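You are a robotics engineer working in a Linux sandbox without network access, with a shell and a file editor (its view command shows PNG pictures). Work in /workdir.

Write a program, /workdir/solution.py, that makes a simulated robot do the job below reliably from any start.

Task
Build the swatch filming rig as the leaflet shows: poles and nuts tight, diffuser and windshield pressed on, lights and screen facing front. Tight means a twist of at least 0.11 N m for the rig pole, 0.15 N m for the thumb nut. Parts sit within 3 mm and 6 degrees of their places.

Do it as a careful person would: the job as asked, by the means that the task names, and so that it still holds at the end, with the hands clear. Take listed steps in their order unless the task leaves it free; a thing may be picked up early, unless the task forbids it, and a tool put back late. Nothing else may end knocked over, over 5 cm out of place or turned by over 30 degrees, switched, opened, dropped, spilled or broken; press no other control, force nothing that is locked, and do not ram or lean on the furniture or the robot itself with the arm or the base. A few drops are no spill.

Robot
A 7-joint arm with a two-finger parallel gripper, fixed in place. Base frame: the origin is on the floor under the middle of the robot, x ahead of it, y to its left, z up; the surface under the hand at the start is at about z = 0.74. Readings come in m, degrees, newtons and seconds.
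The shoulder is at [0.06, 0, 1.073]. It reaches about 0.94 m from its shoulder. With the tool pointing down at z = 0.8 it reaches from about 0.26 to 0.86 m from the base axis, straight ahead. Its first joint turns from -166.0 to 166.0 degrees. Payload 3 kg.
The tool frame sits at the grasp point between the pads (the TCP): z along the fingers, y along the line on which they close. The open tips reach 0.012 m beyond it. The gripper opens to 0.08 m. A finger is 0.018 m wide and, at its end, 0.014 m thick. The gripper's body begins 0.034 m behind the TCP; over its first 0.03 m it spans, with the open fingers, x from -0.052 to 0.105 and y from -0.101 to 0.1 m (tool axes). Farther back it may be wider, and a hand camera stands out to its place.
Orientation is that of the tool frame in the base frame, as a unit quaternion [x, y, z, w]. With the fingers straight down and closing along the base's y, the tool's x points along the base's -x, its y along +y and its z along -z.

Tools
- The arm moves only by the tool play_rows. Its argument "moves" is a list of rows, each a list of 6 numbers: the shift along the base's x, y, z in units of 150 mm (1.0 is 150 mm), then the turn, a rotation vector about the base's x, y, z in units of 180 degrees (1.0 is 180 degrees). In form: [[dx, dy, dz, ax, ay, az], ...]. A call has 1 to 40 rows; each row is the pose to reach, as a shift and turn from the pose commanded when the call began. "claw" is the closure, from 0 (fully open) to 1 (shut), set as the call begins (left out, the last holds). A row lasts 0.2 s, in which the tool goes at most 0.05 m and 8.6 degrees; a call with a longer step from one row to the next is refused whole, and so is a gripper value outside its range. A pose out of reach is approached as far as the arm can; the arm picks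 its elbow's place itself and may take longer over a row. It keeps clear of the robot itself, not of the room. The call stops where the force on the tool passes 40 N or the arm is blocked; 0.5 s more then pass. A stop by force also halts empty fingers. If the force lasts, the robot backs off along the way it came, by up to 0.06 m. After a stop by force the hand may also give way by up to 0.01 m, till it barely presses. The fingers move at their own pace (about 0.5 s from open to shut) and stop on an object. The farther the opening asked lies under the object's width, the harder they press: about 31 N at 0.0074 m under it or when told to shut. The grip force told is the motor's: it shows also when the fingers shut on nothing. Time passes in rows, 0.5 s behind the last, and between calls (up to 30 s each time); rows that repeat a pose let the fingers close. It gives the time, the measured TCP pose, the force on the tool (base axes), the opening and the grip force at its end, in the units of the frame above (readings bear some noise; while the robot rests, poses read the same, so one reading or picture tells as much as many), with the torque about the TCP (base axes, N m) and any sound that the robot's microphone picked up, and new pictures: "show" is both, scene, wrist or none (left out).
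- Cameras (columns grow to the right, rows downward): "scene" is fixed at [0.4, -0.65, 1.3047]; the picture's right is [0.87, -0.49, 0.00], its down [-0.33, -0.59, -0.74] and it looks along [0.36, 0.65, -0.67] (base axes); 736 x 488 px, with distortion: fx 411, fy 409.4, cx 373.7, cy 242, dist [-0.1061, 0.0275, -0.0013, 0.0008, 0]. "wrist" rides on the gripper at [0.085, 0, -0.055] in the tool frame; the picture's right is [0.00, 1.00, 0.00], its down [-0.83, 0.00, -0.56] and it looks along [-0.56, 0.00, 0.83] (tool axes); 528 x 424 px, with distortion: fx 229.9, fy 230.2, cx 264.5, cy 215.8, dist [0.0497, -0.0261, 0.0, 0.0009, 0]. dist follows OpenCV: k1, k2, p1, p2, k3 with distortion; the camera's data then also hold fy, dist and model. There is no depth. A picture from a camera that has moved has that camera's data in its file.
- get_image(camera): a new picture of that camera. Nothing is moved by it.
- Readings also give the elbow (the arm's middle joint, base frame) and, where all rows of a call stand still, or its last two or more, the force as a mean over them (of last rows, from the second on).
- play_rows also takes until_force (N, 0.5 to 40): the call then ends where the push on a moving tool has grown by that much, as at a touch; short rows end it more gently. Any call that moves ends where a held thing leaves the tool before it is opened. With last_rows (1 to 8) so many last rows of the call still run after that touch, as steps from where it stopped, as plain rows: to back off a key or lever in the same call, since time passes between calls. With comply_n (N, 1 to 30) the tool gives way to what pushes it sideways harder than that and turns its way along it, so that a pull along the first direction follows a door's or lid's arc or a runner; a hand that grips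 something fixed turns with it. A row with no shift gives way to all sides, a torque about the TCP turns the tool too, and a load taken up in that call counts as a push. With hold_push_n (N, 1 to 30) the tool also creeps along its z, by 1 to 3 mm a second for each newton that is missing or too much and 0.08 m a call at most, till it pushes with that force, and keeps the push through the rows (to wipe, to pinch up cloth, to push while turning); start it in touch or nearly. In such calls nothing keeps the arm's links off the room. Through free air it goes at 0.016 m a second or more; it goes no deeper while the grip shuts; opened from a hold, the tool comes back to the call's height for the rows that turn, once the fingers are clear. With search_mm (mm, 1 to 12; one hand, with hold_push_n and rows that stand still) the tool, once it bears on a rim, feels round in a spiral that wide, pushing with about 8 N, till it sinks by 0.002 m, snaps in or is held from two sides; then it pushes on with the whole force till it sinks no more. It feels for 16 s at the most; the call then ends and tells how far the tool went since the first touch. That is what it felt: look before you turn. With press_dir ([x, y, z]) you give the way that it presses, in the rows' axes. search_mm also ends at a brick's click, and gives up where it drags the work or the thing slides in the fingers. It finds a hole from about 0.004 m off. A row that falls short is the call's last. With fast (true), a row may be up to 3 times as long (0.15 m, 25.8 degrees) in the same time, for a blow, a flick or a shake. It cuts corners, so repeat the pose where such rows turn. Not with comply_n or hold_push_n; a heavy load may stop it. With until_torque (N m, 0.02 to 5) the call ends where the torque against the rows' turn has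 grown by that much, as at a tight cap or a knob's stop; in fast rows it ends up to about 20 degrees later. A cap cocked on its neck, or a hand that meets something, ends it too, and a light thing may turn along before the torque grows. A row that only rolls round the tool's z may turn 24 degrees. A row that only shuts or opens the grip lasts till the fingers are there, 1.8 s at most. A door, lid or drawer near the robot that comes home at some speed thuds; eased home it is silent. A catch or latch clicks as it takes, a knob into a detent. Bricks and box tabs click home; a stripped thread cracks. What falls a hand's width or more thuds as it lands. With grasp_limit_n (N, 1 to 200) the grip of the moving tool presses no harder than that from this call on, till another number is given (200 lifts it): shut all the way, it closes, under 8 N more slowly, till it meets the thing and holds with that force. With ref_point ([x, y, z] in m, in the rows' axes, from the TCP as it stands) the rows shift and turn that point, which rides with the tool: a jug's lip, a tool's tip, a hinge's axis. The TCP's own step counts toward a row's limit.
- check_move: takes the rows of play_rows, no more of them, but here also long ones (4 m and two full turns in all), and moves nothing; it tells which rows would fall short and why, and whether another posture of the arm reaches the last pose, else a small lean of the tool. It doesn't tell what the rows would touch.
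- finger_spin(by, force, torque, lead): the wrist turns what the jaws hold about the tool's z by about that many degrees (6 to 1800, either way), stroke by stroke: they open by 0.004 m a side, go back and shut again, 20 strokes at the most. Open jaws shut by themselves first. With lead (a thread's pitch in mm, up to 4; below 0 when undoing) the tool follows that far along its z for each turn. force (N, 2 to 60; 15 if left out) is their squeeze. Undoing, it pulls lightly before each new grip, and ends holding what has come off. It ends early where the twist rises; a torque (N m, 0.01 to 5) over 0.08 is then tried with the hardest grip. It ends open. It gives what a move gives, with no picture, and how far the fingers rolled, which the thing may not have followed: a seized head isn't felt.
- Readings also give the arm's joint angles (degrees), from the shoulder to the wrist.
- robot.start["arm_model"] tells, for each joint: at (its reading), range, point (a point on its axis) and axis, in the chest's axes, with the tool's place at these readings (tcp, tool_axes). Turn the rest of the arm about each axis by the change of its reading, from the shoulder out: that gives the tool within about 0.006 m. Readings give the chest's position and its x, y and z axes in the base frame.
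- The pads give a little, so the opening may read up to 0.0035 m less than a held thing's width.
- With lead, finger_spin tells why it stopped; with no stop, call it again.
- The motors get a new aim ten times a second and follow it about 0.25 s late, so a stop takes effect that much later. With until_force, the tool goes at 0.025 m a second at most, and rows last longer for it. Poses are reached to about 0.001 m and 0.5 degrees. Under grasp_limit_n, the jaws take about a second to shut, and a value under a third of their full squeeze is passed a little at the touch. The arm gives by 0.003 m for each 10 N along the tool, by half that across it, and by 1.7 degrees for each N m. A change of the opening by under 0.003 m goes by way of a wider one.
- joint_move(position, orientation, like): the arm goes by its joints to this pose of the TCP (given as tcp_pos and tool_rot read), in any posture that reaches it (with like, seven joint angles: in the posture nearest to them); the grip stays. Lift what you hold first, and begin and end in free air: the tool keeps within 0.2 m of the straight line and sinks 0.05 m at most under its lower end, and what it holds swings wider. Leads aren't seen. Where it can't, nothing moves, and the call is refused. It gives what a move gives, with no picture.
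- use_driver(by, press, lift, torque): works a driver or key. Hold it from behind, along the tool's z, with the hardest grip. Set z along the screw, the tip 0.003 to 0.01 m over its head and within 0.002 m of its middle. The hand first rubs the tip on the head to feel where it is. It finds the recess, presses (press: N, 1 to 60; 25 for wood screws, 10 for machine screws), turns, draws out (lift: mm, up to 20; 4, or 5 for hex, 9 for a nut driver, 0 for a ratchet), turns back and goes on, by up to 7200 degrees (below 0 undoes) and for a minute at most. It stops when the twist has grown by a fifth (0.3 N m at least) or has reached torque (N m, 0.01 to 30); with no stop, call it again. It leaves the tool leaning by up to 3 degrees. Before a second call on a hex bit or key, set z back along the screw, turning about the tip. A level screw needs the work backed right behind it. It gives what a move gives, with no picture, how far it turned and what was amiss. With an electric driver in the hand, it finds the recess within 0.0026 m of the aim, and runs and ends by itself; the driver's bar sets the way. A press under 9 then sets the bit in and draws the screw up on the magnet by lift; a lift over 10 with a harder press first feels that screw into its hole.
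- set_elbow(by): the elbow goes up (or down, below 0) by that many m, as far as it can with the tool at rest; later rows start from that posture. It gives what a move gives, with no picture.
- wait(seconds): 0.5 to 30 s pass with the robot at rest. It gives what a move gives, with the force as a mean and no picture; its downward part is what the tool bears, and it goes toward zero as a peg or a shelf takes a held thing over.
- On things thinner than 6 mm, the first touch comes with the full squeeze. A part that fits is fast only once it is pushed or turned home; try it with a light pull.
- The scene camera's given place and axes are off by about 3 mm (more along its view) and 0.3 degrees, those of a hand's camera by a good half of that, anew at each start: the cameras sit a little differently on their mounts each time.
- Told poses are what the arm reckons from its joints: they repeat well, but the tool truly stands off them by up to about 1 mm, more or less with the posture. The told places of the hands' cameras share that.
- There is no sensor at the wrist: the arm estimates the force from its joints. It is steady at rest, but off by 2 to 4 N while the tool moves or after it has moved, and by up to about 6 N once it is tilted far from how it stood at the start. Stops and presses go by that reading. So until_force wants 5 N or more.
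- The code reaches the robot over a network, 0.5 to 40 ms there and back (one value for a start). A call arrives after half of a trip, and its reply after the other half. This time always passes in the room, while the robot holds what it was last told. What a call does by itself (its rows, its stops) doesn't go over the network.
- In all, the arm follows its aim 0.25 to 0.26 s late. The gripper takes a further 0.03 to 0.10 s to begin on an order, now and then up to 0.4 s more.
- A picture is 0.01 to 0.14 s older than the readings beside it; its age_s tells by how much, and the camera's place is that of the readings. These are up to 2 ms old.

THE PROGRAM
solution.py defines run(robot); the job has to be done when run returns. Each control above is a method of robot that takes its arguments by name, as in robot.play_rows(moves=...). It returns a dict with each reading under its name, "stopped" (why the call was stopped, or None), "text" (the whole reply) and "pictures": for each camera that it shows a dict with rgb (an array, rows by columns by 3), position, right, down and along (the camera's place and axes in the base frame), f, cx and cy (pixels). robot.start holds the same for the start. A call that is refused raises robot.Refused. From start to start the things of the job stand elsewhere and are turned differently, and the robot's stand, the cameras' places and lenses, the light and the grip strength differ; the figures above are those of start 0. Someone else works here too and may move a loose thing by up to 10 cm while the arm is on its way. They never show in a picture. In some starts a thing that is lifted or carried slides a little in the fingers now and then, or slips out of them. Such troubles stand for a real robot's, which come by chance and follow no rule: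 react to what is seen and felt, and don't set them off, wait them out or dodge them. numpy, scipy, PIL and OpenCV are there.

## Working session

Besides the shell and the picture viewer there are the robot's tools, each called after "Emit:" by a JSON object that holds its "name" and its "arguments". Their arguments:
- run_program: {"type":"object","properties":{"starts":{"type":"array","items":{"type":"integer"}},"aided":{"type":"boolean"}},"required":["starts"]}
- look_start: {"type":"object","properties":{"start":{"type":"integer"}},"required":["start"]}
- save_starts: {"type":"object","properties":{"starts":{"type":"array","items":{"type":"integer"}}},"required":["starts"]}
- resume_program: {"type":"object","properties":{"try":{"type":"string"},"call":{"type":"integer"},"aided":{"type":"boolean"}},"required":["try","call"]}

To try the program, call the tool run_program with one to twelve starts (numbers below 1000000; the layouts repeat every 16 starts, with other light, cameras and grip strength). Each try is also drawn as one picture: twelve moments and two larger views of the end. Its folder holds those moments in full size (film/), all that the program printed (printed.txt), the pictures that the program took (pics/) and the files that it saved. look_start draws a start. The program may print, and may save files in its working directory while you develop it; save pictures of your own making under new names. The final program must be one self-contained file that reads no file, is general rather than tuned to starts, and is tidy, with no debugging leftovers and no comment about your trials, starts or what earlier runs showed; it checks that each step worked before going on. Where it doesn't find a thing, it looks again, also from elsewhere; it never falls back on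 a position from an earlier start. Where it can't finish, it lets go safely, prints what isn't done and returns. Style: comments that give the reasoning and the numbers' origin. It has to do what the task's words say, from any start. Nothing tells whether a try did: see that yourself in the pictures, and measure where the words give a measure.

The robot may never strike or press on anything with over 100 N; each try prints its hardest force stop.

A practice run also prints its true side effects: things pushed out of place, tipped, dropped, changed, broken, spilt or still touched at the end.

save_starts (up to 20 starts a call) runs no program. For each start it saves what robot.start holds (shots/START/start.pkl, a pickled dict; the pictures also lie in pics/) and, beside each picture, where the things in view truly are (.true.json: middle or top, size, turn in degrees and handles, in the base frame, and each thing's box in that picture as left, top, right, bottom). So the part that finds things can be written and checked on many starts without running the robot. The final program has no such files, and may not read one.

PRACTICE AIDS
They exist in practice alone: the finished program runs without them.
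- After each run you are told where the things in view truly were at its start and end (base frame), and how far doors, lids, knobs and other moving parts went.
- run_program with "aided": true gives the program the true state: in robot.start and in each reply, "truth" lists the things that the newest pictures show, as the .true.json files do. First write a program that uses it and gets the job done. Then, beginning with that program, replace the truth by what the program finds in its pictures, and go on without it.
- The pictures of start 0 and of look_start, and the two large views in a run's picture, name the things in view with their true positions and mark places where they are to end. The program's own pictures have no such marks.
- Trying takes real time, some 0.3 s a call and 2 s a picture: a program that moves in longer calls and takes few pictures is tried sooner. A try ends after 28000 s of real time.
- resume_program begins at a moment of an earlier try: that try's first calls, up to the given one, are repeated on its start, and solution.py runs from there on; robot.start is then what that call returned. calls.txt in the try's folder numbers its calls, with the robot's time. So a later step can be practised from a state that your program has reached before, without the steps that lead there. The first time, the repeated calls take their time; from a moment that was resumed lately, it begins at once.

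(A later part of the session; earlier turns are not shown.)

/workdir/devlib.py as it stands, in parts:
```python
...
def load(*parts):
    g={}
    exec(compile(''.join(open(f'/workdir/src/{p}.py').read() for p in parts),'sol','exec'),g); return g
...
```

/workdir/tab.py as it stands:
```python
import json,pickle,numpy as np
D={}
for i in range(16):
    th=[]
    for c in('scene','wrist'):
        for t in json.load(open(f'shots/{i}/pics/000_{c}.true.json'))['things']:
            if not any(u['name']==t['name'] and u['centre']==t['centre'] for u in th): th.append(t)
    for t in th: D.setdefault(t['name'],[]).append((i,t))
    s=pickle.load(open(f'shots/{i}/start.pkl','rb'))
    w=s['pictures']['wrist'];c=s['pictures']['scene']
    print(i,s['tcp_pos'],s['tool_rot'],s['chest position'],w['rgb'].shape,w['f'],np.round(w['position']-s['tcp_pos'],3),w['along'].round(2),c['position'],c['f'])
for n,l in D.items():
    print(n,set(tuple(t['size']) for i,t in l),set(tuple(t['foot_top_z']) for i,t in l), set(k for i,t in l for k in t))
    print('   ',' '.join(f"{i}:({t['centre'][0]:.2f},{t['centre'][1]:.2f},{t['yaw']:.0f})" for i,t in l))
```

View /workdir/start0/pics/000_scene.png

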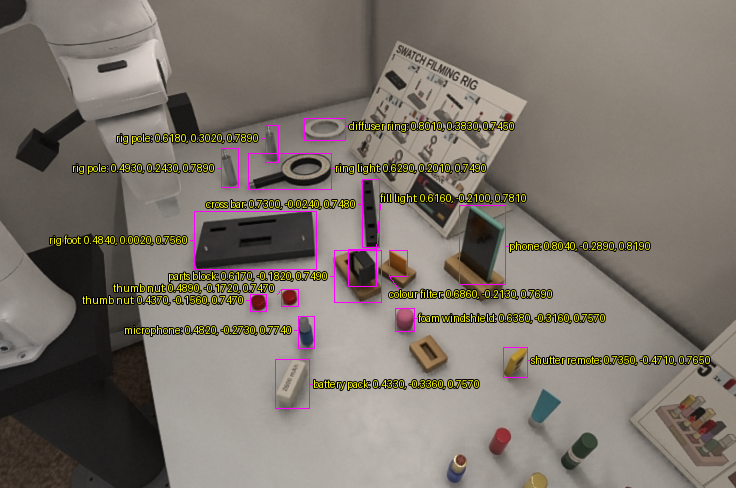

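```bash
cd /workdir && ls pics runs && python3 tab.py | head -60; cat mont.py; cat solution.py | tail -40
```

```text
pics:
a.png
b.png
lf0.png
lf1.png
lf2.png
sc0.png
sc1.png
sc2.png
sc3.png
wr0.png
wr1.png

runs:
002_start13
003_start0
004_start0
005_start1
006_start1
007_start1
008_start1
009_start1
009_start17
010_start16
010_start18
011_start17
011_start19
011_start20
011_start21
011_start22
011_start23
011_start24
011_start25
011_start26
011_start28
011_start29
011_start30
0 [0.3718, -0.2228, 1.0657] [0.0, 1.0, 0.0, 0.0] [-0.0, -0.0001, 1.0731] (424, 528, 3) 229.9 [-0.085 -0.001  0.055] [ 0.56 -0.   -0.83] [ 0.4    -0.65    1.3047] 411.0
1 [0.4773, 0.0884, 0.9953] [0.0, 1.0, 0.0, 0.0] [-0.0002, 0.0001, 1.0732] (424, 528, 3) 229.9 [-0.086 -0.001  0.055] [ 0.56 -0.   -0.83] [ 0.22   -0.5     1.3046] 329.5
2 [0.3528, 0.4045, 1.0279] [0.0, 1.0, 0.0, -0.001] [0.0, 0.0001, 1.0732] (424, 528, 3) 229.9 [-0.084  0.001  0.055] [ 0.56 -0.   -0.83] [ 0.22   -0.5     1.4647] 364.0
3 [0.3539, -0.2855, 1.0705] [-0.001, 1.0, 0.0, -0.001] [0.0001, -0.0, 1.073] (424, 528, 3) 229.9 [-0.085 -0.001  0.055] [ 0.56  0.   -0.83] [ 0.05   -0.5     1.3047] 322.0
4 [0.4476, 0.0038, 1.076] [0.0, 1.0, 0.001, -0.001] [-0.0, 0.0, 1.0731] (424, 528, 3) 229.9 [-0.086 -0.001  0.054] [ 0.56 -0.   -0.83] [ 0.4    -0.65    1.4651] 379.6
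5 [0.4622, -0.0017, 1.0444] [0.0, 1.0, 0.0, -0.001] [-0.0, 0.0001, 1.0731] (424, 528, 3) 229.9 [-0.085  0.001  0.055] [ 0.56  0.   -0.83] [0.05   0.5    1.4652] 297.6
6 [0.4012, -0.319, 1.0188] [0.0, 1.0, 0.0, 0.0] [-0.0001, -0.0001, 1.073] (424, 528, 3) 229.9 [-0.085  0.001  0.055] [ 0.56 -0.   -0.83] [ 0.05   -0.65    1.3046] 380.6
7 [0.4926, 0.2584, 0.9877] [0.0, 1.0, 0.0, 0.0] [-0.0001, -0.0, 1.0731] (424, 528, 3) 229.9 [-0.085 -0.001  0.055] [ 0.56  0.   -0.83] [0.4    0.65   1.4647] 346.5
8 [0.5388, -0.0229, 1.0215] [-0.001, 1.0, 0.0, 0.0] [-0.0001, -0.0001, 1.0731] (424, 528, 3) 229.9 [-0.086 -0.001  0.054] [ 0.56  0.   -0.83] [ 0.05   -0.5     1.4646] 403.1
9 [0.4254, -0.0882, 1.0316] [0.0, 1.0, 0.0, 0.0] [0.0, -0.0002, 1.0731] (424, 528, 3) 229.9 [-0.086 -0.     0.055] [ 0.56 -0.   -0.83] [ 0.05   -0.5     1.3047] 374.8
10 [0.3788, 0.0388, 1.0851] [0.0, 1.0, 0.0, 0.0] [0.0, 0.0, 1.073] (424, 528, 3) 229.9 [-0.086 -0.     0.055] [ 0.56  0.   -0.83] [ 0.05   -0.65    1.4646] 431.8
11 [0.3928, 0.1187, 1.0489] [0.001, 1.0, 0.0, 0.0] [-0.0, -0.0001, 1.073] (424, 528, 3) 229.9 [-0.084 -0.001  0.055] [ 0.56  0.   -0.83] [ 0.4    -0.65    1.4647] 343.3
12 [0.5132, 0.0198, 1.0328] [0.0, 1.0, 0.0, 0.0] [0.0002, -0.0002, 1.0732] (424, 528, 3) 229.9 [-0.086  0.     0.054] [ 0.56  0.   -0.83] [0.22   0.65   1.3051] 283.9
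13 [0.1865, -0.3847, 1.0324] [-0.001, 1.0, 0.0, 0.0] [0.0002, 0.0001, 1.0731] (424, 528, 3) 229.9 [-0.084  0.001  0.055] [ 0.56  0.   -0.83] [ 0.4    -0.65    1.3046] 331.4
14 [0.3022, -0.3578, 1.0328] [0.0, 1.0, 0.0, 0.0] [0.0, -0.0001, 1.073] (424, 528, 3) 229.9 [-0.084 -0.001  0.055] [ 0.56 -0.   -0.83] [ 0.4    -0.5     1.3047] 284.1
15 [0.3071, 0.41, 1.0039] [0.0, 1.0, 0.0, 0.0] [0.0, -0.0001, 1.0731] (424, 528, 3) 229.9 [-0.084 -0.     0.055] [ 0.56  0.   -0.83] [ 0.4    -0.5     1.4647] 415.1
rig foot {(0.23, 0.12, 0.033)} {(0.74, 0.773)} {'tilt', 'centre', 'box', 'foot_top_z', 'name', 'yaw', 'size'}
    0:(0.48,0.00,160) 1:(0.60,-0.08,-89) 2:(0.50,0.35,49) 3:(0.43,-0.12,9) 4:(0.47,0.15,-19) 5:(0.46,0.37,80) 6:(0.63,-0.06,-93) 7:(0.45,0.38,82) 8:(0.61,-0.04,-84) 9:(0.58,0.38,-48) 10:(0.51,0.38,120) 11:(0.59,0.00,-77) 12:(0.62,0.49,-48) 13:(0.54,-0.21,156) 14:(0.46,-0.20,-123) 15:(0.43,0.36,-107)
cross bar {(0.22, 0.026, 0.016)} {(0.74, 0.756)} {'tilt', 'centre', 'box', 'foot_top_z', 'name', 'yaw', 'size'}
    0:(0.73,-0.02,-115) 1:(0.73,-0.12,-86) 2:(0.65,0.53,113) 3:(0.70,-0.12,-97) 4:(0.54,0.43,-154) 5:(0.57,0.49,-44) 6:(0.74,-0.07,-96) 7:(0.62,0.50,-59) 8:(0.73,-0.04,94) 9:(0.67,0.47,-42) 10:(0.62,0.49,-37) 11:(0.74,0.02,-98) 12:(0.45,0.26,141) 13:(0.72,-0.23,-90) 14:(0.78,-0.19,-93) 15:(0.55,0.47,-44)
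ring light {(0.124, 0.209, 0.019)} {(0.74, 0.759)} {'tilt', 'centre', 'box', 'foot_top_z', 'name', 'yaw', 'size'}
    0:(0.63,0.20,-91) 1:(0.67,0.12,-90) 2:(0.46,0.65,-48) 3:(0.66,0.10,-92) 4:(0.46,0.56,-37) 5:(0.41,0.62,-45) 6:(0.69,0.18,-94) 7:(0.42,0.64,-45) 8:(0.67,0.17,-90) 9:(0.47,0.57,-40) 10:(0.45,0.61,-45) 11:(0.67,0.21,-90) 12:(0.42,0.59,-45) 13:(0.67,0.01,-90) 14:(0.69,0.02,-87) 15:(0.39,0.62,-45)
microphone {(0.021, 0.021, 0.068)} {(0.74, 0.808), (0.736, 0.765)} {'tilt', 'centre', 'box', 'foot_top_z', 'name', 'yaw', 'size'}
    0:(0.48,-0.27,20) 1:(0.53,-0.49,-82) 2:(0.37,0.42,117) 3:(0.81,-0.31,-13) 4:(0.77,0.35,130) 5:(0.64,0.49,98) 6:(0.50,-0.28,-3) 7:(0.61,0.29,-46) 8:(0.49,-0.09,-40) 9:(0.41,0.27,116) 10:(0.38,0.32,-62) 11:(0.44,0.05,121) 12:(0.50,0.33,-16) 13:(0.37,-0.27,-168) 14:(0.66,-0.19,-147) 15:(0.56,0.19,176)
fill light {(0.046, 0.03, 0.07)} {(0.746, 0.816)} {'tilt', 'centre', 'box', 'foot_top_z', 'name', 'yaw', 'size'}
    0:(0.62,-0.21,-90) 1:(0.63,-0.30,-90) 2:(0.69,0.30,-46) 3:(0.61,-0.27,-106) 4:(0.70,0.27,-62) 5:(0.69,0.29,-41) 6:(0.62,-0.30,-120) 7:(0.69,0.30,-40) 8:(0.63,-0.28,-92) 9:(0.75,0.24,-38) 10:(0.70,0.24,-38) 11:(0.61,-0.24,-100) 12:(0.71,0.26,-47) 13:(0.65,-0.44,-85) 14:(0.65,-0.41,-77) 15:(0.66,0.29,-45)
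colour filter {(0.038, 0.003, 0.05)} {(0.744, 0.794)} {'tilt', 'centre', 'box', 'foot_top_z', 'name', 'yaw', 'size'}
    0:(0.69,-0.21,-71) 1:(0.73,-0.29,-88) 2:(0.80,0.40,-16) 3:(0.73,-0.30,-75) 4:(0.72,0.42,-50) 5:(0.71,0.38,-33) 6:(0.72,-0.24,-97) 7:(0.72,0.38,-52) 8:(0.72,-0.23,-84) 9:(0.79,0.33,-21) 10:(0.77,0.40,-45) 11:(0.69,-0.20,-92) 12:(0.76,0.36,-31) 13:(0.72,-0.39,-91) 14:(0.74,-0.38,-93) 15:(0.66,0.47,-56)
shutter remote {(0.03, 0.01, 0.05)} {(0.74, 0.79)} {'tilt', 'centre', 'box', 'foot_top_z', 'name', 'yaw', 'size'}
    0:(0.73,-0.47,7) 1:(0.78,-0.25,83) 2:(0.67,0.09,-7) 3:(0.68,-0.55,-6) 4:(0.60,0.34,-56) 5:(0.86,0.22,-151) 6:(0.45,-0.04,-118) 7:(0.89,0.23,178) 8:(0.83,-0.36,111) 9:(0.77,0.04,-163) 10:(0.82,0.32,-4) 11:(0.66,-0.31,84) 12:(0.80,0.40,-176) 13:(0.77,-0.27,-12) 14:(0.69,-0.61,52) 15:(0.80,0.27,105)
battery pack {(0.06, 0.023, 0.034)} {(0.74, 0.774)} {'tilt', 'centre', 'box', 'foot_top_z', 'name', 'yaw', 'size'}
    0:(0.43,-0.34,45) 1:(0.72,-0.56,-176) 2:(0.82,0.10,-94) 3:(0.55,-0.55,-92) 4:(0.70,0.04,-75) 5:(0.56,0.08,30) 6:(0.45,-0.34,21) 7:(0.56,0.18,-55) 8:(0.52,-0.45,157) 9:(0.50,0.19,-75) 10:(0.81,0.03,57) 11:(0.84,-0.31,100) 12:(0.58,0.34,-38) 13:(0.56,-0.56,43) 14:(0.71,-0.27,66) 15:(0.79,0.07,163)
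phone {(0.074, 0.009, 0.146)} {(0.746, 0.892)} {'tilt', 'centre', 'box', 'foot_top_z', 'name', 'yaw', 'size'}
    0:(0.80,-0.29,-84) 1:(0.75,-0.40,-89) 2:(0.90,0.34,-77) 3:(0.75,-0.41,-92) 4:(0.90,0.30,-67) 5:(0.79,0.31,-38) 6:(0.77,-0.35,-71) 7:(0.83,0.33,-49) 8:(0.72,-0.38,-79) 9:(0.93,0.27,-54) 10:(0.87,0.23,-57) 11:(0.73,-0.31,-90) 12:(0.87,0.25,-21) 13:(0.73,-0.49,-75) 14:(0.70,-0.51,-91) 15:(0.84,0.34,-68)
rig pole {(0.022, 0.022, 0.099)} {(0.74, 0.839)} {'tilt', 'centre', 'box', 'foot_top_z', 'name', 'yaw', 'size'}
    0:(0.49,0.24,-57) 0:(0.62,0.30,-93) 1:(0.43,0.17,-68) 1:(0.52,0.27,-66) 2:(0.33,0.47,-6) 2:(0.24,0.62,-24) 3:(0.51,0.23,-59) 3:(0.49,0.17,-129) 4:(0.28,0.43,-30) 4:(0.30,0.69,-76) 5:(0.20,0.53,-81) 5:(0.20,0.69,-66) 6:(0.49,0.16,-77) 6:(0.52,0.28,-111) 7:(0.18,0.50,-11) 7:(0.29,0.52,-22) 8:(0.53,0.19,-99) 8:(0.46,0.23,-59) 9:(0.26,0.50,-78) 9:(0.33,0.44,-75) 10:(0.36,0.49,-68) 10:(0.23,0.56,-49) 11:(0.42,0.28,-103) 11:(0.49,0.21,-104) 12:(0.29,0.54,-29) 12:(0.24,0.50,-75) 13:(0.60,0.10,-76) 13:(0.53,0.17,-120) 14:(0.47,0.03,-114) 14:(0.55,0.16,-104) 15:(0.29,0.54,-22) 15:(0.21,0.48,-39)
thumb nut {(0.026, 0.026, 0.015)} {(0.74, 0.755)} {'tilt', 'centre', 'box', 'foot_top_z', 'name', 'yaw', 'size'}
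    0:(0.49,-0.17,-83) 0:(0.44,-0.16,-66) 1:(0.44,-0.26,-107) 1:(0.53,-0.24,-77) 2:(0.58,0.25,-70) 2:(0.52,0.21,-33) 3:(0.54,-0.29,-106) 3:(0.45,-0.32,-90) 4:(0.59,0.29,-68) 4:(0.61,0.23,92) 5:(0.58,0.25,-32) 5:(0.55,0.21,148) 6:(0.47,-0.21,-83) 6:(0.55,-0.32,-67) 7:(0.61,0.26,-34) 7:(0.66,0.23,-74) 8:(0.46,-0.16,119) 8:(0.55,-0.23,-116) 9:(0.56,0.16,-51) 9:(0.70,0.19,-65) 10:(0.52,0.17,-40) 10:(0.57,0.16,-42) 11:(0.46,-0.12,105) 11:(0.50,-0.22,-92) 12:(0.60,0.24,-34) 12:(0.64,0.14,-10) 13:(0.48,-0.39,-67) 13:(0.57,-0.38,-99) 14:(0.48,-0.38,-95) 14:(0.56,-0.46,-84) 15:(0.57,0.30,-172) 15:(0.50,0.23,-79)
diffuser ring {(0.118, 0.118, 0.011)} {(0.74, 0.751)} {'tilt', 'centre', 'box', 'foot_top_z', 'name', 'yaw', 'size'}
    0:(0.80,0.38,-57) 1:(0.73,0.28,23) 2:(0.38,0.81,-110) 3:(0.69,0.27,17) 4:(0.20,0.56,-162) 5:(0.30,0.76,-136) 6:(0.70,0.38,-42) 7:(0.33,0.79,-7) 8:(0.65,0.33,-87) 9:(0.33,0.64,45) 10:(0.35,0.74,-26) 11:(0.61,0.40,64) 12:(0.22,0.66,173) 13:(0.40,0.03,13) 14:(0.76,0.19,-61) 15:(0.32,0.82,97)
foam windshield {(0.028, 0.028, 0.035)} {(0.74, 0.775)} {'tilt', 'centre', 'box', 'foot_top_z', 'name', 'yaw', 'size'}
    0:(0.64,-0.32,-106) 1:(0.67,-0.38,-133) 2:(0.64,0.21,-18) 3:(0.59,-0.41,-80) 4:(0.70,0.14,107) 5:(0.62,0.16,-38) 6:(0.58,-0.37,-1) 7:(0.72,0.20,-46) 8:(0.51,-0.34,69) 9:(0.82,0.18,-87) 10:(0.64,0.20,-52) 11:(0.55,-0.32,-139) 12:(0.69,0.11,-31) 13:(0.56,-0.49,-118) 14:(0.50,-0.48,-96) 15:(0.75,0.25,-65)
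parts block {(0.11, 0.044, 0.018)} {(0.74, 0.758)} {'tilt', 'centre', 'box', 'foot_top_z', 'name', 'yaw', 'size'}
    0:(0.62,-0.18,-90) 2:(0.68,0.32,-46) 3:(0.62,-0.25,-106) 6:(0.63,-0.28,-120) 7:(0.67,0.32,-40) 8:(0.63,-0.25,-92) 12:(0.69,0.28,-47) 14:(0.64,-0.38,-77) 15:(0.65,0.31,-45)
import pickle,numpy as np,cv2,sys
def mont(ims,out,cols=3,gamma=1.0):
    h=max(i.shape[0] for i in ims);w=max(i.shape[1] for i in ims)
    rows=-(-len(ims)//cols);W=np.zeros((rows*h,cols*w,3),np.uint8)
    for k,i in enumerate(ims): W[(k//cols)*h:(k//cols)*h+i.shape[0],(k%cols)*w:(k%cols)*w+i.shape[1]]=i
    W=(255*(W/255.)**gamma).astype(np.uint8)
    cv2.imwrite(out,W[...,::-1])
def up(i,f): return cv2.resize(np.ascontiguousarray(i),None,fx=f,fy=f,interpolation=cv2.INTER_CUBIC if f>1 else cv2.INTER_AREA)
from scipy.spatial.transform import Rotation as Rot
def proj(c,P):
    R=np.array([c['right'],c['down'],c['along']]);q=(P-c['position'])@R.T
    x=q[...,0]/q[...,2];y=q[...,1]/q[...,2];k1,k2,p1,p2,k3=c['dist'];r=x*x+y*y;g=1+r*(k1+r*(k2+r*k3))
    return np.stack([(x*g+2*p1*x*y+p2*(r+2*x*x))*c['f']+c['cx'],(y*g+p1*(r+2*y*y)+2*p2*x*y)*c['fy']+c['cy']],-1)
def ortho(c,o,ex,ey,xr,yr,s=5,grid=10):
    X,Y=np.meshgrid(np.arange(xr[0],xr[1],1/s),np.arange(yr[0],yr[1],1/s))
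    P=np.array(o)+X[...,None]*np.array(ex)/1000+Y[...,None]*np.array(ey)/1000
    im=cv2.remap(c['rgb'],proj(c,P).astype(np.float32),None,cv2.INTER_CUBIC)
    for x in range(int(np.ceil(xr[0]/grid))*grid,xr[1],grid):
        for y in range(int(np.ceil(yr[0]/grid))*grid,yr[1],grid):
            cv2.drawMarker(im,(int((x-xr[0])*s),int((y-yr[0])*s)),(0,255,0),0,5)
        cv2.putText(im,str(x),(int((x-xr[0])*s)-8,12),0,0.35,(0,255,255))
    for y in range(int(np.ceil(yr[0]/grid))*grid,yr[1],grid): cv2.putText(im,str(y),(0,int((y-yr[0])*s)+4),0,0.35,(0,255,255))
    return im
    def measure(s,b,T,tag,slack=(3,3,.5,0,0,3),**k):
        s.go(T@shift(-45,0,0),**k); v=[s.look(tag)]; s.a.move(T); v.append(s.look(tag)); print('fit',tag,fit(b,v,slack),b.sigma)
    def pick(s,b,G,gap,tag,up=50):
        s.measure(b,shift(0,0,up)@b.pose@G,tag,gap=80); a=s.a
        a.stay(gap=gap); T=b.pose@G; a.move(T,15); a.settle(T); s.look(tag+' at'); a.stay(gap=0); s.say('grip '+tag)
        s.H=inv(a.pose)@b.pose; s.look(tag+' shut'); a.move_by(Z*30,10); s.look(tag+' held')
    def over(s,goal,up,**k):
        T=shift(0,0,up)@goal@inv(s.H); s.go(shift(0,0,10)@T,**k); s.a.move(T,5); print('miss',*difference(s.a.pose,T)); s.a.settle(T); print('settled',*difference(s.a.pose,T))
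    def rel(s,goal,tag):
        print(tag,'part-goal',*difference(goal,s.a.pose@s.H),brief(s.a.reply))
def toward(b,yaw,z): return turn(Z,yaw-bearing(b.pose[:3,0]))@shift(0,0,z)@DOWN
def fresh(L,name,i,T0,yaw=None):
    b=L.body(name,i,T0); L.go(shift(*(b.middle[:2]*0.93),900)@turn(Z,bearing(b.middle))@DOWN,H=950); L.a.stay(10); L.look('fresh')
    c=[L.body(name,k) for k in range(sum(t['name']==name for t in L.truth))]
    c=min(c,key=lambda c:norm(c.middle-b.middle)); print(name,'moved',c.middle-b.middle,time.ctime(),L.a.reply['t']); return c
def run(robot):
    L=Lab(robot); a=L.a; K=Kinematics(robot.start); known=[]
    def note():
        for t in L.truth:
            if t['name'] in SH and not any(u['name']==t['name'] and norm(np.subtract(u['centre'],t['centre']))<0.02 for u in known): known.append(t)
    def go(T,tag):
        q,e=K.inverse(T)
        if e[0]<0.05: print('no',tag,q.round(),e); return
        t=a.reply['t']; t0=time.time(); dq=np.abs(q[0]-a.joints).max()
        try: ok=a.swing(T,q[0])
        except robot.Refused as x: print('refused',tag,x); return
        print(tag,ok,'dq %.0f dt %.1f real %.1f'%(dq,a.reply['t']-t,time.time()-t0),(a.joints-q[0]).round(1),*difference(a.pose,T),a.reply['stopped'])
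        L.look(tag); note()
    note(); L.look('scene','scene'); note(); L.look('start')
    p=a.pose[:3,3].copy(); p[2]=1100; b=bearing(p)
    for y in(-70,0,70): go(shift(p)@turn(Z,b+y)@DOWN,'around')
    print(a.text)
    f=1000*np.array([t for t in known if t['name']=='rig foot'][-1]['centre']); b=bearing(f)
    for y in(180,90,0,-90): go(shift(*f[:2],1080)@turn(Z,b+y)@DOWN,'high')
    for y in(-90,0,90,180): go(shift(*f[:2],880)@turn(Z,b+y)@DOWN,'low')
    go(shift(*f[:2],1000)@turn(Z,b+90)@DOWN,'mid')
    for t in sorted(known,key=lambda t:bearing(np.array(t['centre']))):
        c=1000*np.array(t['centre'])[:2]; d=unit(c-0.3*f[:2])
        go(shift(*(c-130*d),980)@turn(Z,bearing(d))@DOWN,'visit '+t['name'])
    print(' '*2500)
```

View /workdir/pics/lf1.png

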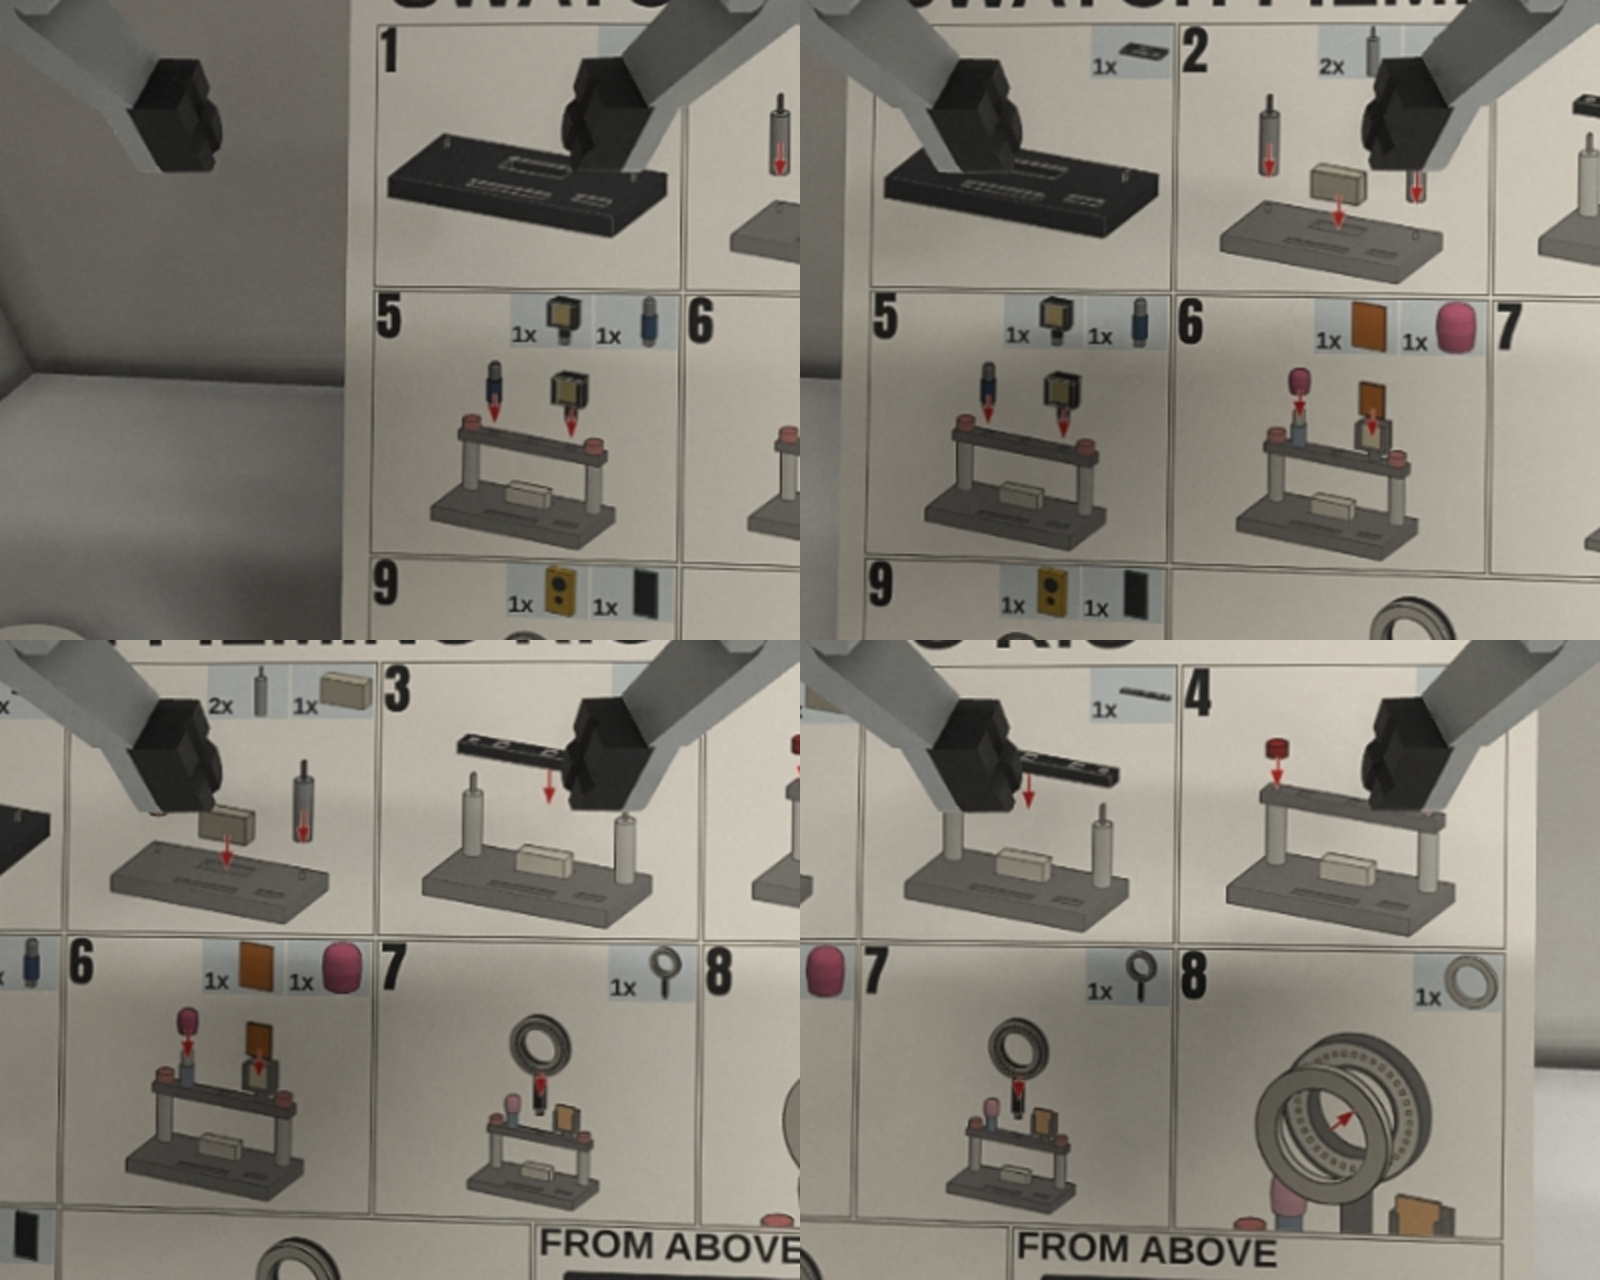

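View /workdir/pics/lf2.png

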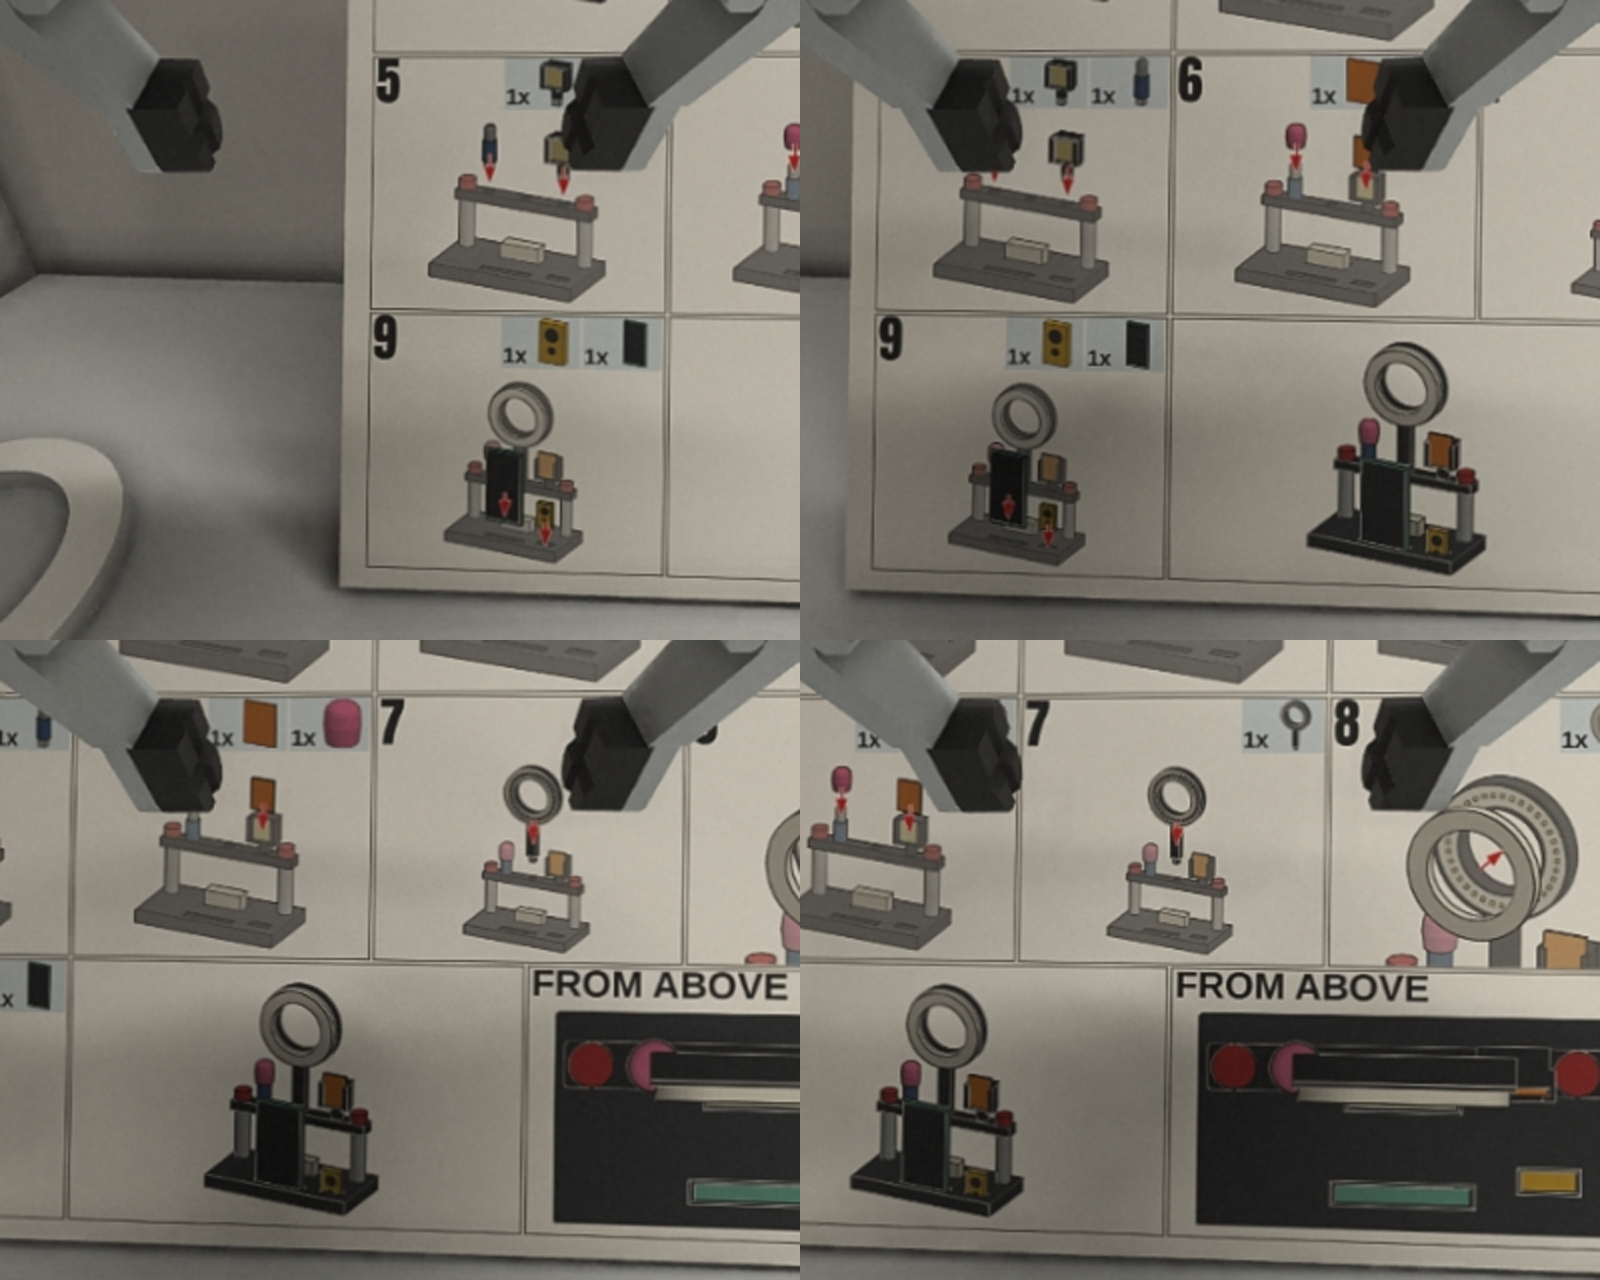

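```bash
cd /workdir && cat runs/009_start1/printed.txt | cut -c1-220 | head -70; python3 -c "
import pickle
s=pickle.load(open('shots/0/start.pkl','rb'));print(s.keys());print(s['arm_model'])"
```

```text
Wed Dec 23 15:08:10 2026
mount [-0.48 -1.51 -1.38] [-0.02 -0.08 -0.05] [598.74 -85.18 740.02] [ -0.03   0.01 -89.42]
rig pole moved [0. 0. 0.] Wed Dec 23 15:08:20 2026 22.4
fit pole [ 0.71 -1.41  0.27 -0.   -0.    0.03] [0.13 0.14 0.27 0.   0.   3.  ]
grip pole t: 29.6 | p: [0.435, 0.1667, 0.8098] | F: [0.3, -0.1, 0.4] | mean force: [0.46, -0.08, 0.4] | moment: [-0.01, 0.12, 0.12] | gap: 0.0215 | gf: 26.5
fit foot [ 0.2   0.11 -0.12 -0.   -0.   -0.  ] [0.1  0.12 0.18 0.   0.   0.08]
miss [0.49 0.23 0.  ] [ 0.11  0.04 -0.  ]
settled [0.69 0.43 0.3 ] [ 0.11  0.04 -0.  ]
   TRUE {'name': 'rig pole', 'centre': [0.628, 0.01, 0.825], 'yaw': -68.0, 'tilt': 0, 'foot_top_z': [0.775, 0.874]}
   TRUE {'name': 'rig pole', 'centre': [0.524, 0.274, 0.789], 'yaw': -66.0, 'tilt': 0, 'foot_top_z': [0.74, 0.839]}
pole part-goal [-0.63  0.64  3.  ] [-0.11 -0.04  0.  ] t: 43.5 | p: [0.6276, 0.0111, 0.8369] | F: [-1.0, 1.6, -1.0] | moment: [-0.32, -0.02, 0.01] | gap: 0.0213 | gf: 27.1 | stopped in row 6: the force on the tool change
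   TRUE {'name': 'rig pole', 'centre': [0.628, 0.012, 0.817], 'yaw': -68.0, 'tilt': 0, 'foot_top_z': [0.767, 0.866]}
   TRUE {'name': 'rig pole', 'centre': [0.524, 0.274, 0.789], 'yaw': -66.0, 'tilt': 0, 'foot_top_z': [0.74, 0.839]}
spin part-goal [-0.77  1.67  0.6 ] [  0.84  -0.62 179.38] t: 103.9 | p: [0.6276, 0.0113, 0.8345] | F: [-0.1, 0.9, 0.0] | mean force: [-0.52, 0.81, 0.02] | moment: [-0.15, 0.0, 0.02] | gap: 0.0343 | gf: 0.0 | fingers roll
spin part-goal [-0.52  0.78  0.5 ] [ -0.32   0.13 -15.95] t: 123.1 | p: [0.628, 0.0114, 0.8344] | F: [-0.8, 0.6, -0.6] | mean force: [-0.8, 0.48, -0.57] | moment: [-0.01, 0.02, -0.03] | gap: 0.0343 | gf: 0.0 | fingers ro
Wed Dec 23 15:09:12 2026
rig pole moved [0. 0. 0.] Wed Dec 23 15:09:15 2026 131.6
fit pole [ 0.18 -1.13  0.66 -0.    0.   -0.02] [0.13 0.14 0.27 0.   0.   3.  ]
grip pole t: 141.7 | p: [0.5242, 0.2733, 0.8111] | F: [0.0, -0.3, -1.0] | mean force: [-0.18, -0.2, -0.95] | moment: [-0.12, 0.04, -0.01] | gap: 0.0215 | gf: 26.6
fit foot [-0.45  0.07 -0.06 -0.    0.    0.08] [0.06 0.08 0.1  0.   0.   0.05]
miss [-0.3  -0.43 -0.53] [-0.09  0.21  0.11]
settled [-0.2  -0.43 -0.03] [-0.09  0.21  0.26]
   TRUE {'name': 'rig pole', 'centre': [0.628, 0.012, 0.814], 'yaw': -68.0, 'tilt': 0, 'foot_top_z': [0.764, 0.863]}
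   TRUE {'name': 'rig pole', 'centre': [0.63, -0.178, 0.824], 'yaw': -67.0, 'tilt': 0, 'foot_top_z': [0.775, 0.874]}
pole part-goal [0.06 0.14 3.23] [ 0.09 -0.21 -0.11] t: 156.4 | p: [0.6294, -0.1792, 0.838] | F: [-0.2, -0.1, -1.0] | moment: [0.02, 0.2, -0.16] | gap: 0.0213 | gf: 26.6 | stopped in row 6: the force on the tool changed b
   TRUE {'name': 'rig pole', 'centre': [0.628, 0.011, 0.814], 'yaw': -68.0, 'tilt': 0, 'foot_top_z': [0.764, 0.863]}
   TRUE {'name': 'rig pole', 'centre': [0.63, -0.179, 0.817], 'yaw': -67.0, 'tilt': 0, 'foot_top_z': [0.767, 0.866]}
spin part-goal [0.37 0.97 1.63] [ -0.49  -0.35 158.95] t: 216.6 | p: [0.6293, -0.1793, 0.8364] | F: [0.5, 0.8, -2.5] | mean force: [0.52, 1.05, -2.56] | moment: [0.01, -0.05, -0.11] | gap: 0.0345 | gf: 0.1 | fingers roll
spin part-goal [-0.84  0.69  1.63] [  0.21   0.2  -60.69] t: 237.0 | p: [0.6292, -0.1791, 0.8364] | F: [-0.1, 0.6, 0.0] | mean force: [-0.03, 0.59, 0.13] | moment: [-0.15, 0.1, -0.06] | gap: 0.0345 | gf: 0.1 | fingers ro
Wed Dec 23 15:10:09 2026
cross bar moved [0. 0. 0.] Wed Dec 23 15:10:12 2026 244.9
fit bar [ 0.34 -2.25  0.09 -0.   -0.    0.25] [0.07 0.48 0.3  0.   0.   0.06]
grip bar t: 256.4 | p: [0.7308, -0.1232, 0.7538] | F: [0.1, 0.3, -1.2] | mean force: [-0.18, 0.14, -1.12] | moment: [0.02, 0.22, -0.05] | gap: 0.026 | gf: 27.2
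fit foot [-0.02 -0.69  0.09 -0.    0.   -0.14] [0.21 0.46 0.44 0.   0.   0.08]
miss [ 0.29 -0.43 -0.48] [ 0.08 -0.06 -0.02]
settled [-0.71  0.27 -0.18] [-0.49  0.35  0.47]
   TRUE {'name': 'cross bar', 'centre': [0.629, -0.084, 0.873], 'yaw': -90.0, 'tilt': 0, 'foot_top_z': [0.864, 0.882]}
bar part-goal [ 0.97 -0.05  0.38] [ 0.08 -0.27 -0.31] t: 271.3 | p: [0.6289, -0.0854, 0.853] | F: [-0.7, 1.6, 3.3] | moment: [-0.26, 0.12, 0.17] | gap: 0.026 | gf: 26.8
   TRUE {'name': 'cross bar', 'centre': [0.629, -0.083, 0.847], 'yaw': -90.0, 'tilt': 0, 'foot_top_z': [0.839, 0.855]}
thumb nut moved [0. 0. 0.] Wed Dec 23 15:10:41 2026 279.8
fit nut [ 0.7  -1.18  0.17  0.   -0.   -0.05] [0.14 0.07 0.24 0.   0.   3.  ]
grip nut t: 289.8 | p: [0.4389, -0.2579, 0.7535] | F: [0.2, 0.9, -1.3] | mean force: [0.34, 0.88, -1.31] | moment: [-0.17, 0.23, -0.06] | gap: 0.0248 | gf: 27.1
miss [-0.13 -0.91 -0.38] [-0.    0.11 -0.11]
settled [ 0.37 -0.51  0.12] [-0.23 -0.11 -0.11]
   TRUE {'name': 'thumb nut', 'centre': [0.627, 0.011, 0.87], 'yaw': -104.0, 'tilt': 0, 'foot_top_z': [0.862, 0.878]}
   TRUE {'name': 'thumb nut', 'centre': [0.534, -0.243, 0.747], 'yaw': -77.0, 'tilt': 0, 'foot_top_z': [0.74, 0.755]}
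nut part-goal [-0.4   0.67  8.78] [0.23 0.11 0.11] t: 299.9 | p: [0.6265, 0.0104, 0.8775] | F: [0.0, 1.2, -0.9] | moment: [-0.02, 0.19, 0.0] | gap: 0.0246 | gf: 26.8 | stopped in row 3: the force on the tool changed by a
   TRUE {'name': 'thumb nut', 'centre': [0.627, 0.011, 0.869], 'yaw': -104.0, 'tilt': 0, 'foot_top_z': [0.861, 0.876]}
   TRUE {'name': 'thumb nut', 'centre': [0.534, -0.243, 0.747], 'yaw': -77.0, 'tilt': 0, 'foot_top_z': [0.74, 0.755]}
spin part-goal [-0.44  1.54  6.18] [  -0.31    1.33 -130.32] t: 361.3 | p: [0.6281, 0.0114, 0.8749] | F: [0.0, 0.7, -2.0] | mean force: [0.26, 0.56, -2.0] | moment: [-0.16, 0.0, -0.05] | gap: 0.0389 | gf: 0.1 | fingers r
spin part-goal [-0.2   1.09  3.07] [   0.69    0.62 -130.32] t: 430.0 | p: [0.6281, 0.011, 0.8718] | F: [0.4, 0.7, -0.8] | mean force: [-0.13, 0.76, -0.9] | moment: [-0.05, 0.26, -0.17] | gap: 0.0389 | gf: 0.0 | fingers 
spin part-goal [0.17 1.07 2.79] [ -0.25  -0.59 -35.62] t: 452.0 | p: [0.6272, 0.0114, 0.8715] | F: [-0.1, 1.3, -0.5] | mean force: [0.08, 1.27, -0.51] | moment: [-0.03, 0.04, -0.06] | gap: 0.039 | gf: 0.1 | fingers rolle
Wed Dec 23 15:12:39 2026
thumb nut moved [0. 0. 0.] Wed Dec 23 15:12:41 2026 461.1
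fit nut [-0.14 -1.45  0.46  0.   -0.   -0.04] [0.13 0.07 0.24 0.   0.   3.  ]
grip nut t: 468.9 | p: [0.534, -0.2445, 0.7539] | F: [-0.5, 0.8, -1.1] | mean force: [-0.38, 0.76, -1.21] | moment: [-0.04, 0.23, -0.14] | gap: 0.025 | gf: 27.0
miss [-0.07  0.07 -0.44] [0.   0.11 0.  ]
settled [-0.07  0.07 -0.44] [0.   0.11 0.  ]
   TRUE {'name': 'thumb nut', 'centre': [0.628, 0.011, 0.863], 'yaw': -135.0, 'tilt': 0, 'foot_top_z': [0.855, 0.87]}
   TRUE {'name': 'thumb nut', 'centre': [0.629, -0.18, 0.873], 'yaw': -78.0, 'tilt': 0, 'foot_top_z': [0.866, 0.881]}
nut part-goal [-0.03  0.83  5.84] [ 0. -0.  0.] t: 475.6 | p: [0.6295, -0.1797, 0.8747] | F: [-0.3, 1.5, -1.9] | moment: [-0.27, 0.37, -0.1] | gap: 0.025 | gf: 27.0 | stopped in row 4: the force on the tool changed by as
   TRUE {'name': 'thumb nut', 'centre': [0.628, 0.011, 0.863], 'yaw': -135.0, 'tilt': 0, 'foot_top_z': [0.855, 0.87]}
   TRUE {'name': 'thumb nut', 'centre': [0.629, -0.179, 0.869], 'yaw': -78.0, 'tilt': 0, 'foot_top_z': [0.861, 0.876]}
spin part-goal [-0.08  0.82  3.54] [   0.12    0.15 -150.23] t: 536.5 | p: [0.6291, -0.1796, 0.8724] | F: [0.9, 0.1, -0.6] | mean force: [0.93, 0.08, -0.54] | moment: [0.05, 0.31, -0.04] | gap: 0.04 | gf: 0.1 | fingers r
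spin part-goal [0.48 1.17 1.54] [   0.9    -0.32 -151.28] t: 604.9 | p: [0.6295, -0.1792, 0.8704] | F: [-0.3, 0.1, -1.4] | mean force: [-0.35, 0.2, -1.37] | moment: [-0.16, 0.21, -0.12] | gap: 0.039 | gf: 0.0 | fingers r
spin part-goal [-0.52  0.99  2.14] [-0.12 -0.93  9.17] t: 650.3 | p: [0.6288, -0.1795, 0.871] | F: [-0.4, 0.4, -1.3] | mean force: [-0.51, 0.18, -1.28] | moment: [-0.14, 0.09, -0.02] | gap: 0.0391 | gf: 0.1 | fingers rol
Wed Dec 23 15:14:48 2026
ring light moved [0. 0. 0.] Wed Dec 23 15:14:50 2026 658.6
fit ring [ 1.13 -1.34 -1.3  -0.    0.    0.04] [0.13 0.05 0.11 0.   0.   0.04]
grip ring t: 668.7 | p: [0.6238, 0.1111, 0.7523] | F: [0.6, -0.6, 9.1] | mean force: [-0.01, 0.61, 8.86] | moment: [-0.46, 0.65, 0.13] | gap: 0.0217 | gf: 27.3
dict_keys(['stopped', 'text', 't', 'tcp_pos', 'tool_rot', 'wrist_force', 'moment', 'finger_gap', 'grip_force', 'joint angles', 'elbow', 'chest position', 'chest axes', 'pictures', 'arm_model'])
{'at': [-17.83, -30.03, -16.61, 148.07, -9.37, 61.27, -27.79], 'range': [[-164.0, 164.0], [-99.0, 99.0], [-164.0, 164.0], [6.0, 174.0], [-164.0, 164.0], [-33.0, 179.0], [-209.0, 119.0]], 'point': [[0.06, 0.0, 0.0], [0.06, 0.0, 0.0], [-0.0905, 0.0484, 0.2736], [-0.0326, 0.005, 0.3132], [0.2937, -0.1819, 0.1997], [0.2937, -0.1819, 0.1997], [0.3715, -0.2229, 0.0927]], 'axis': [[0.0, 0.0, 1.0], [0.3062, 0.952, 0.0], [-0.4764, 0.1532, 0.8658], [0.529, 0.8365, 0.143], [0.7757, -0.4083, -0.4812], [0.4659, 0.8848, 0.0003], [-0.0004, 0.0005, -1.0]], 'slides': [False, False, False, False, False, False, False], 'tcp': [0.3715, -0.2228, -0.0073], 'tool_axes': [[-1.0, -0.0004, 0.0004], [-0.0004, 1.0, 0.0005], [-0.0004, 0.0005, -1.0]]}
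```

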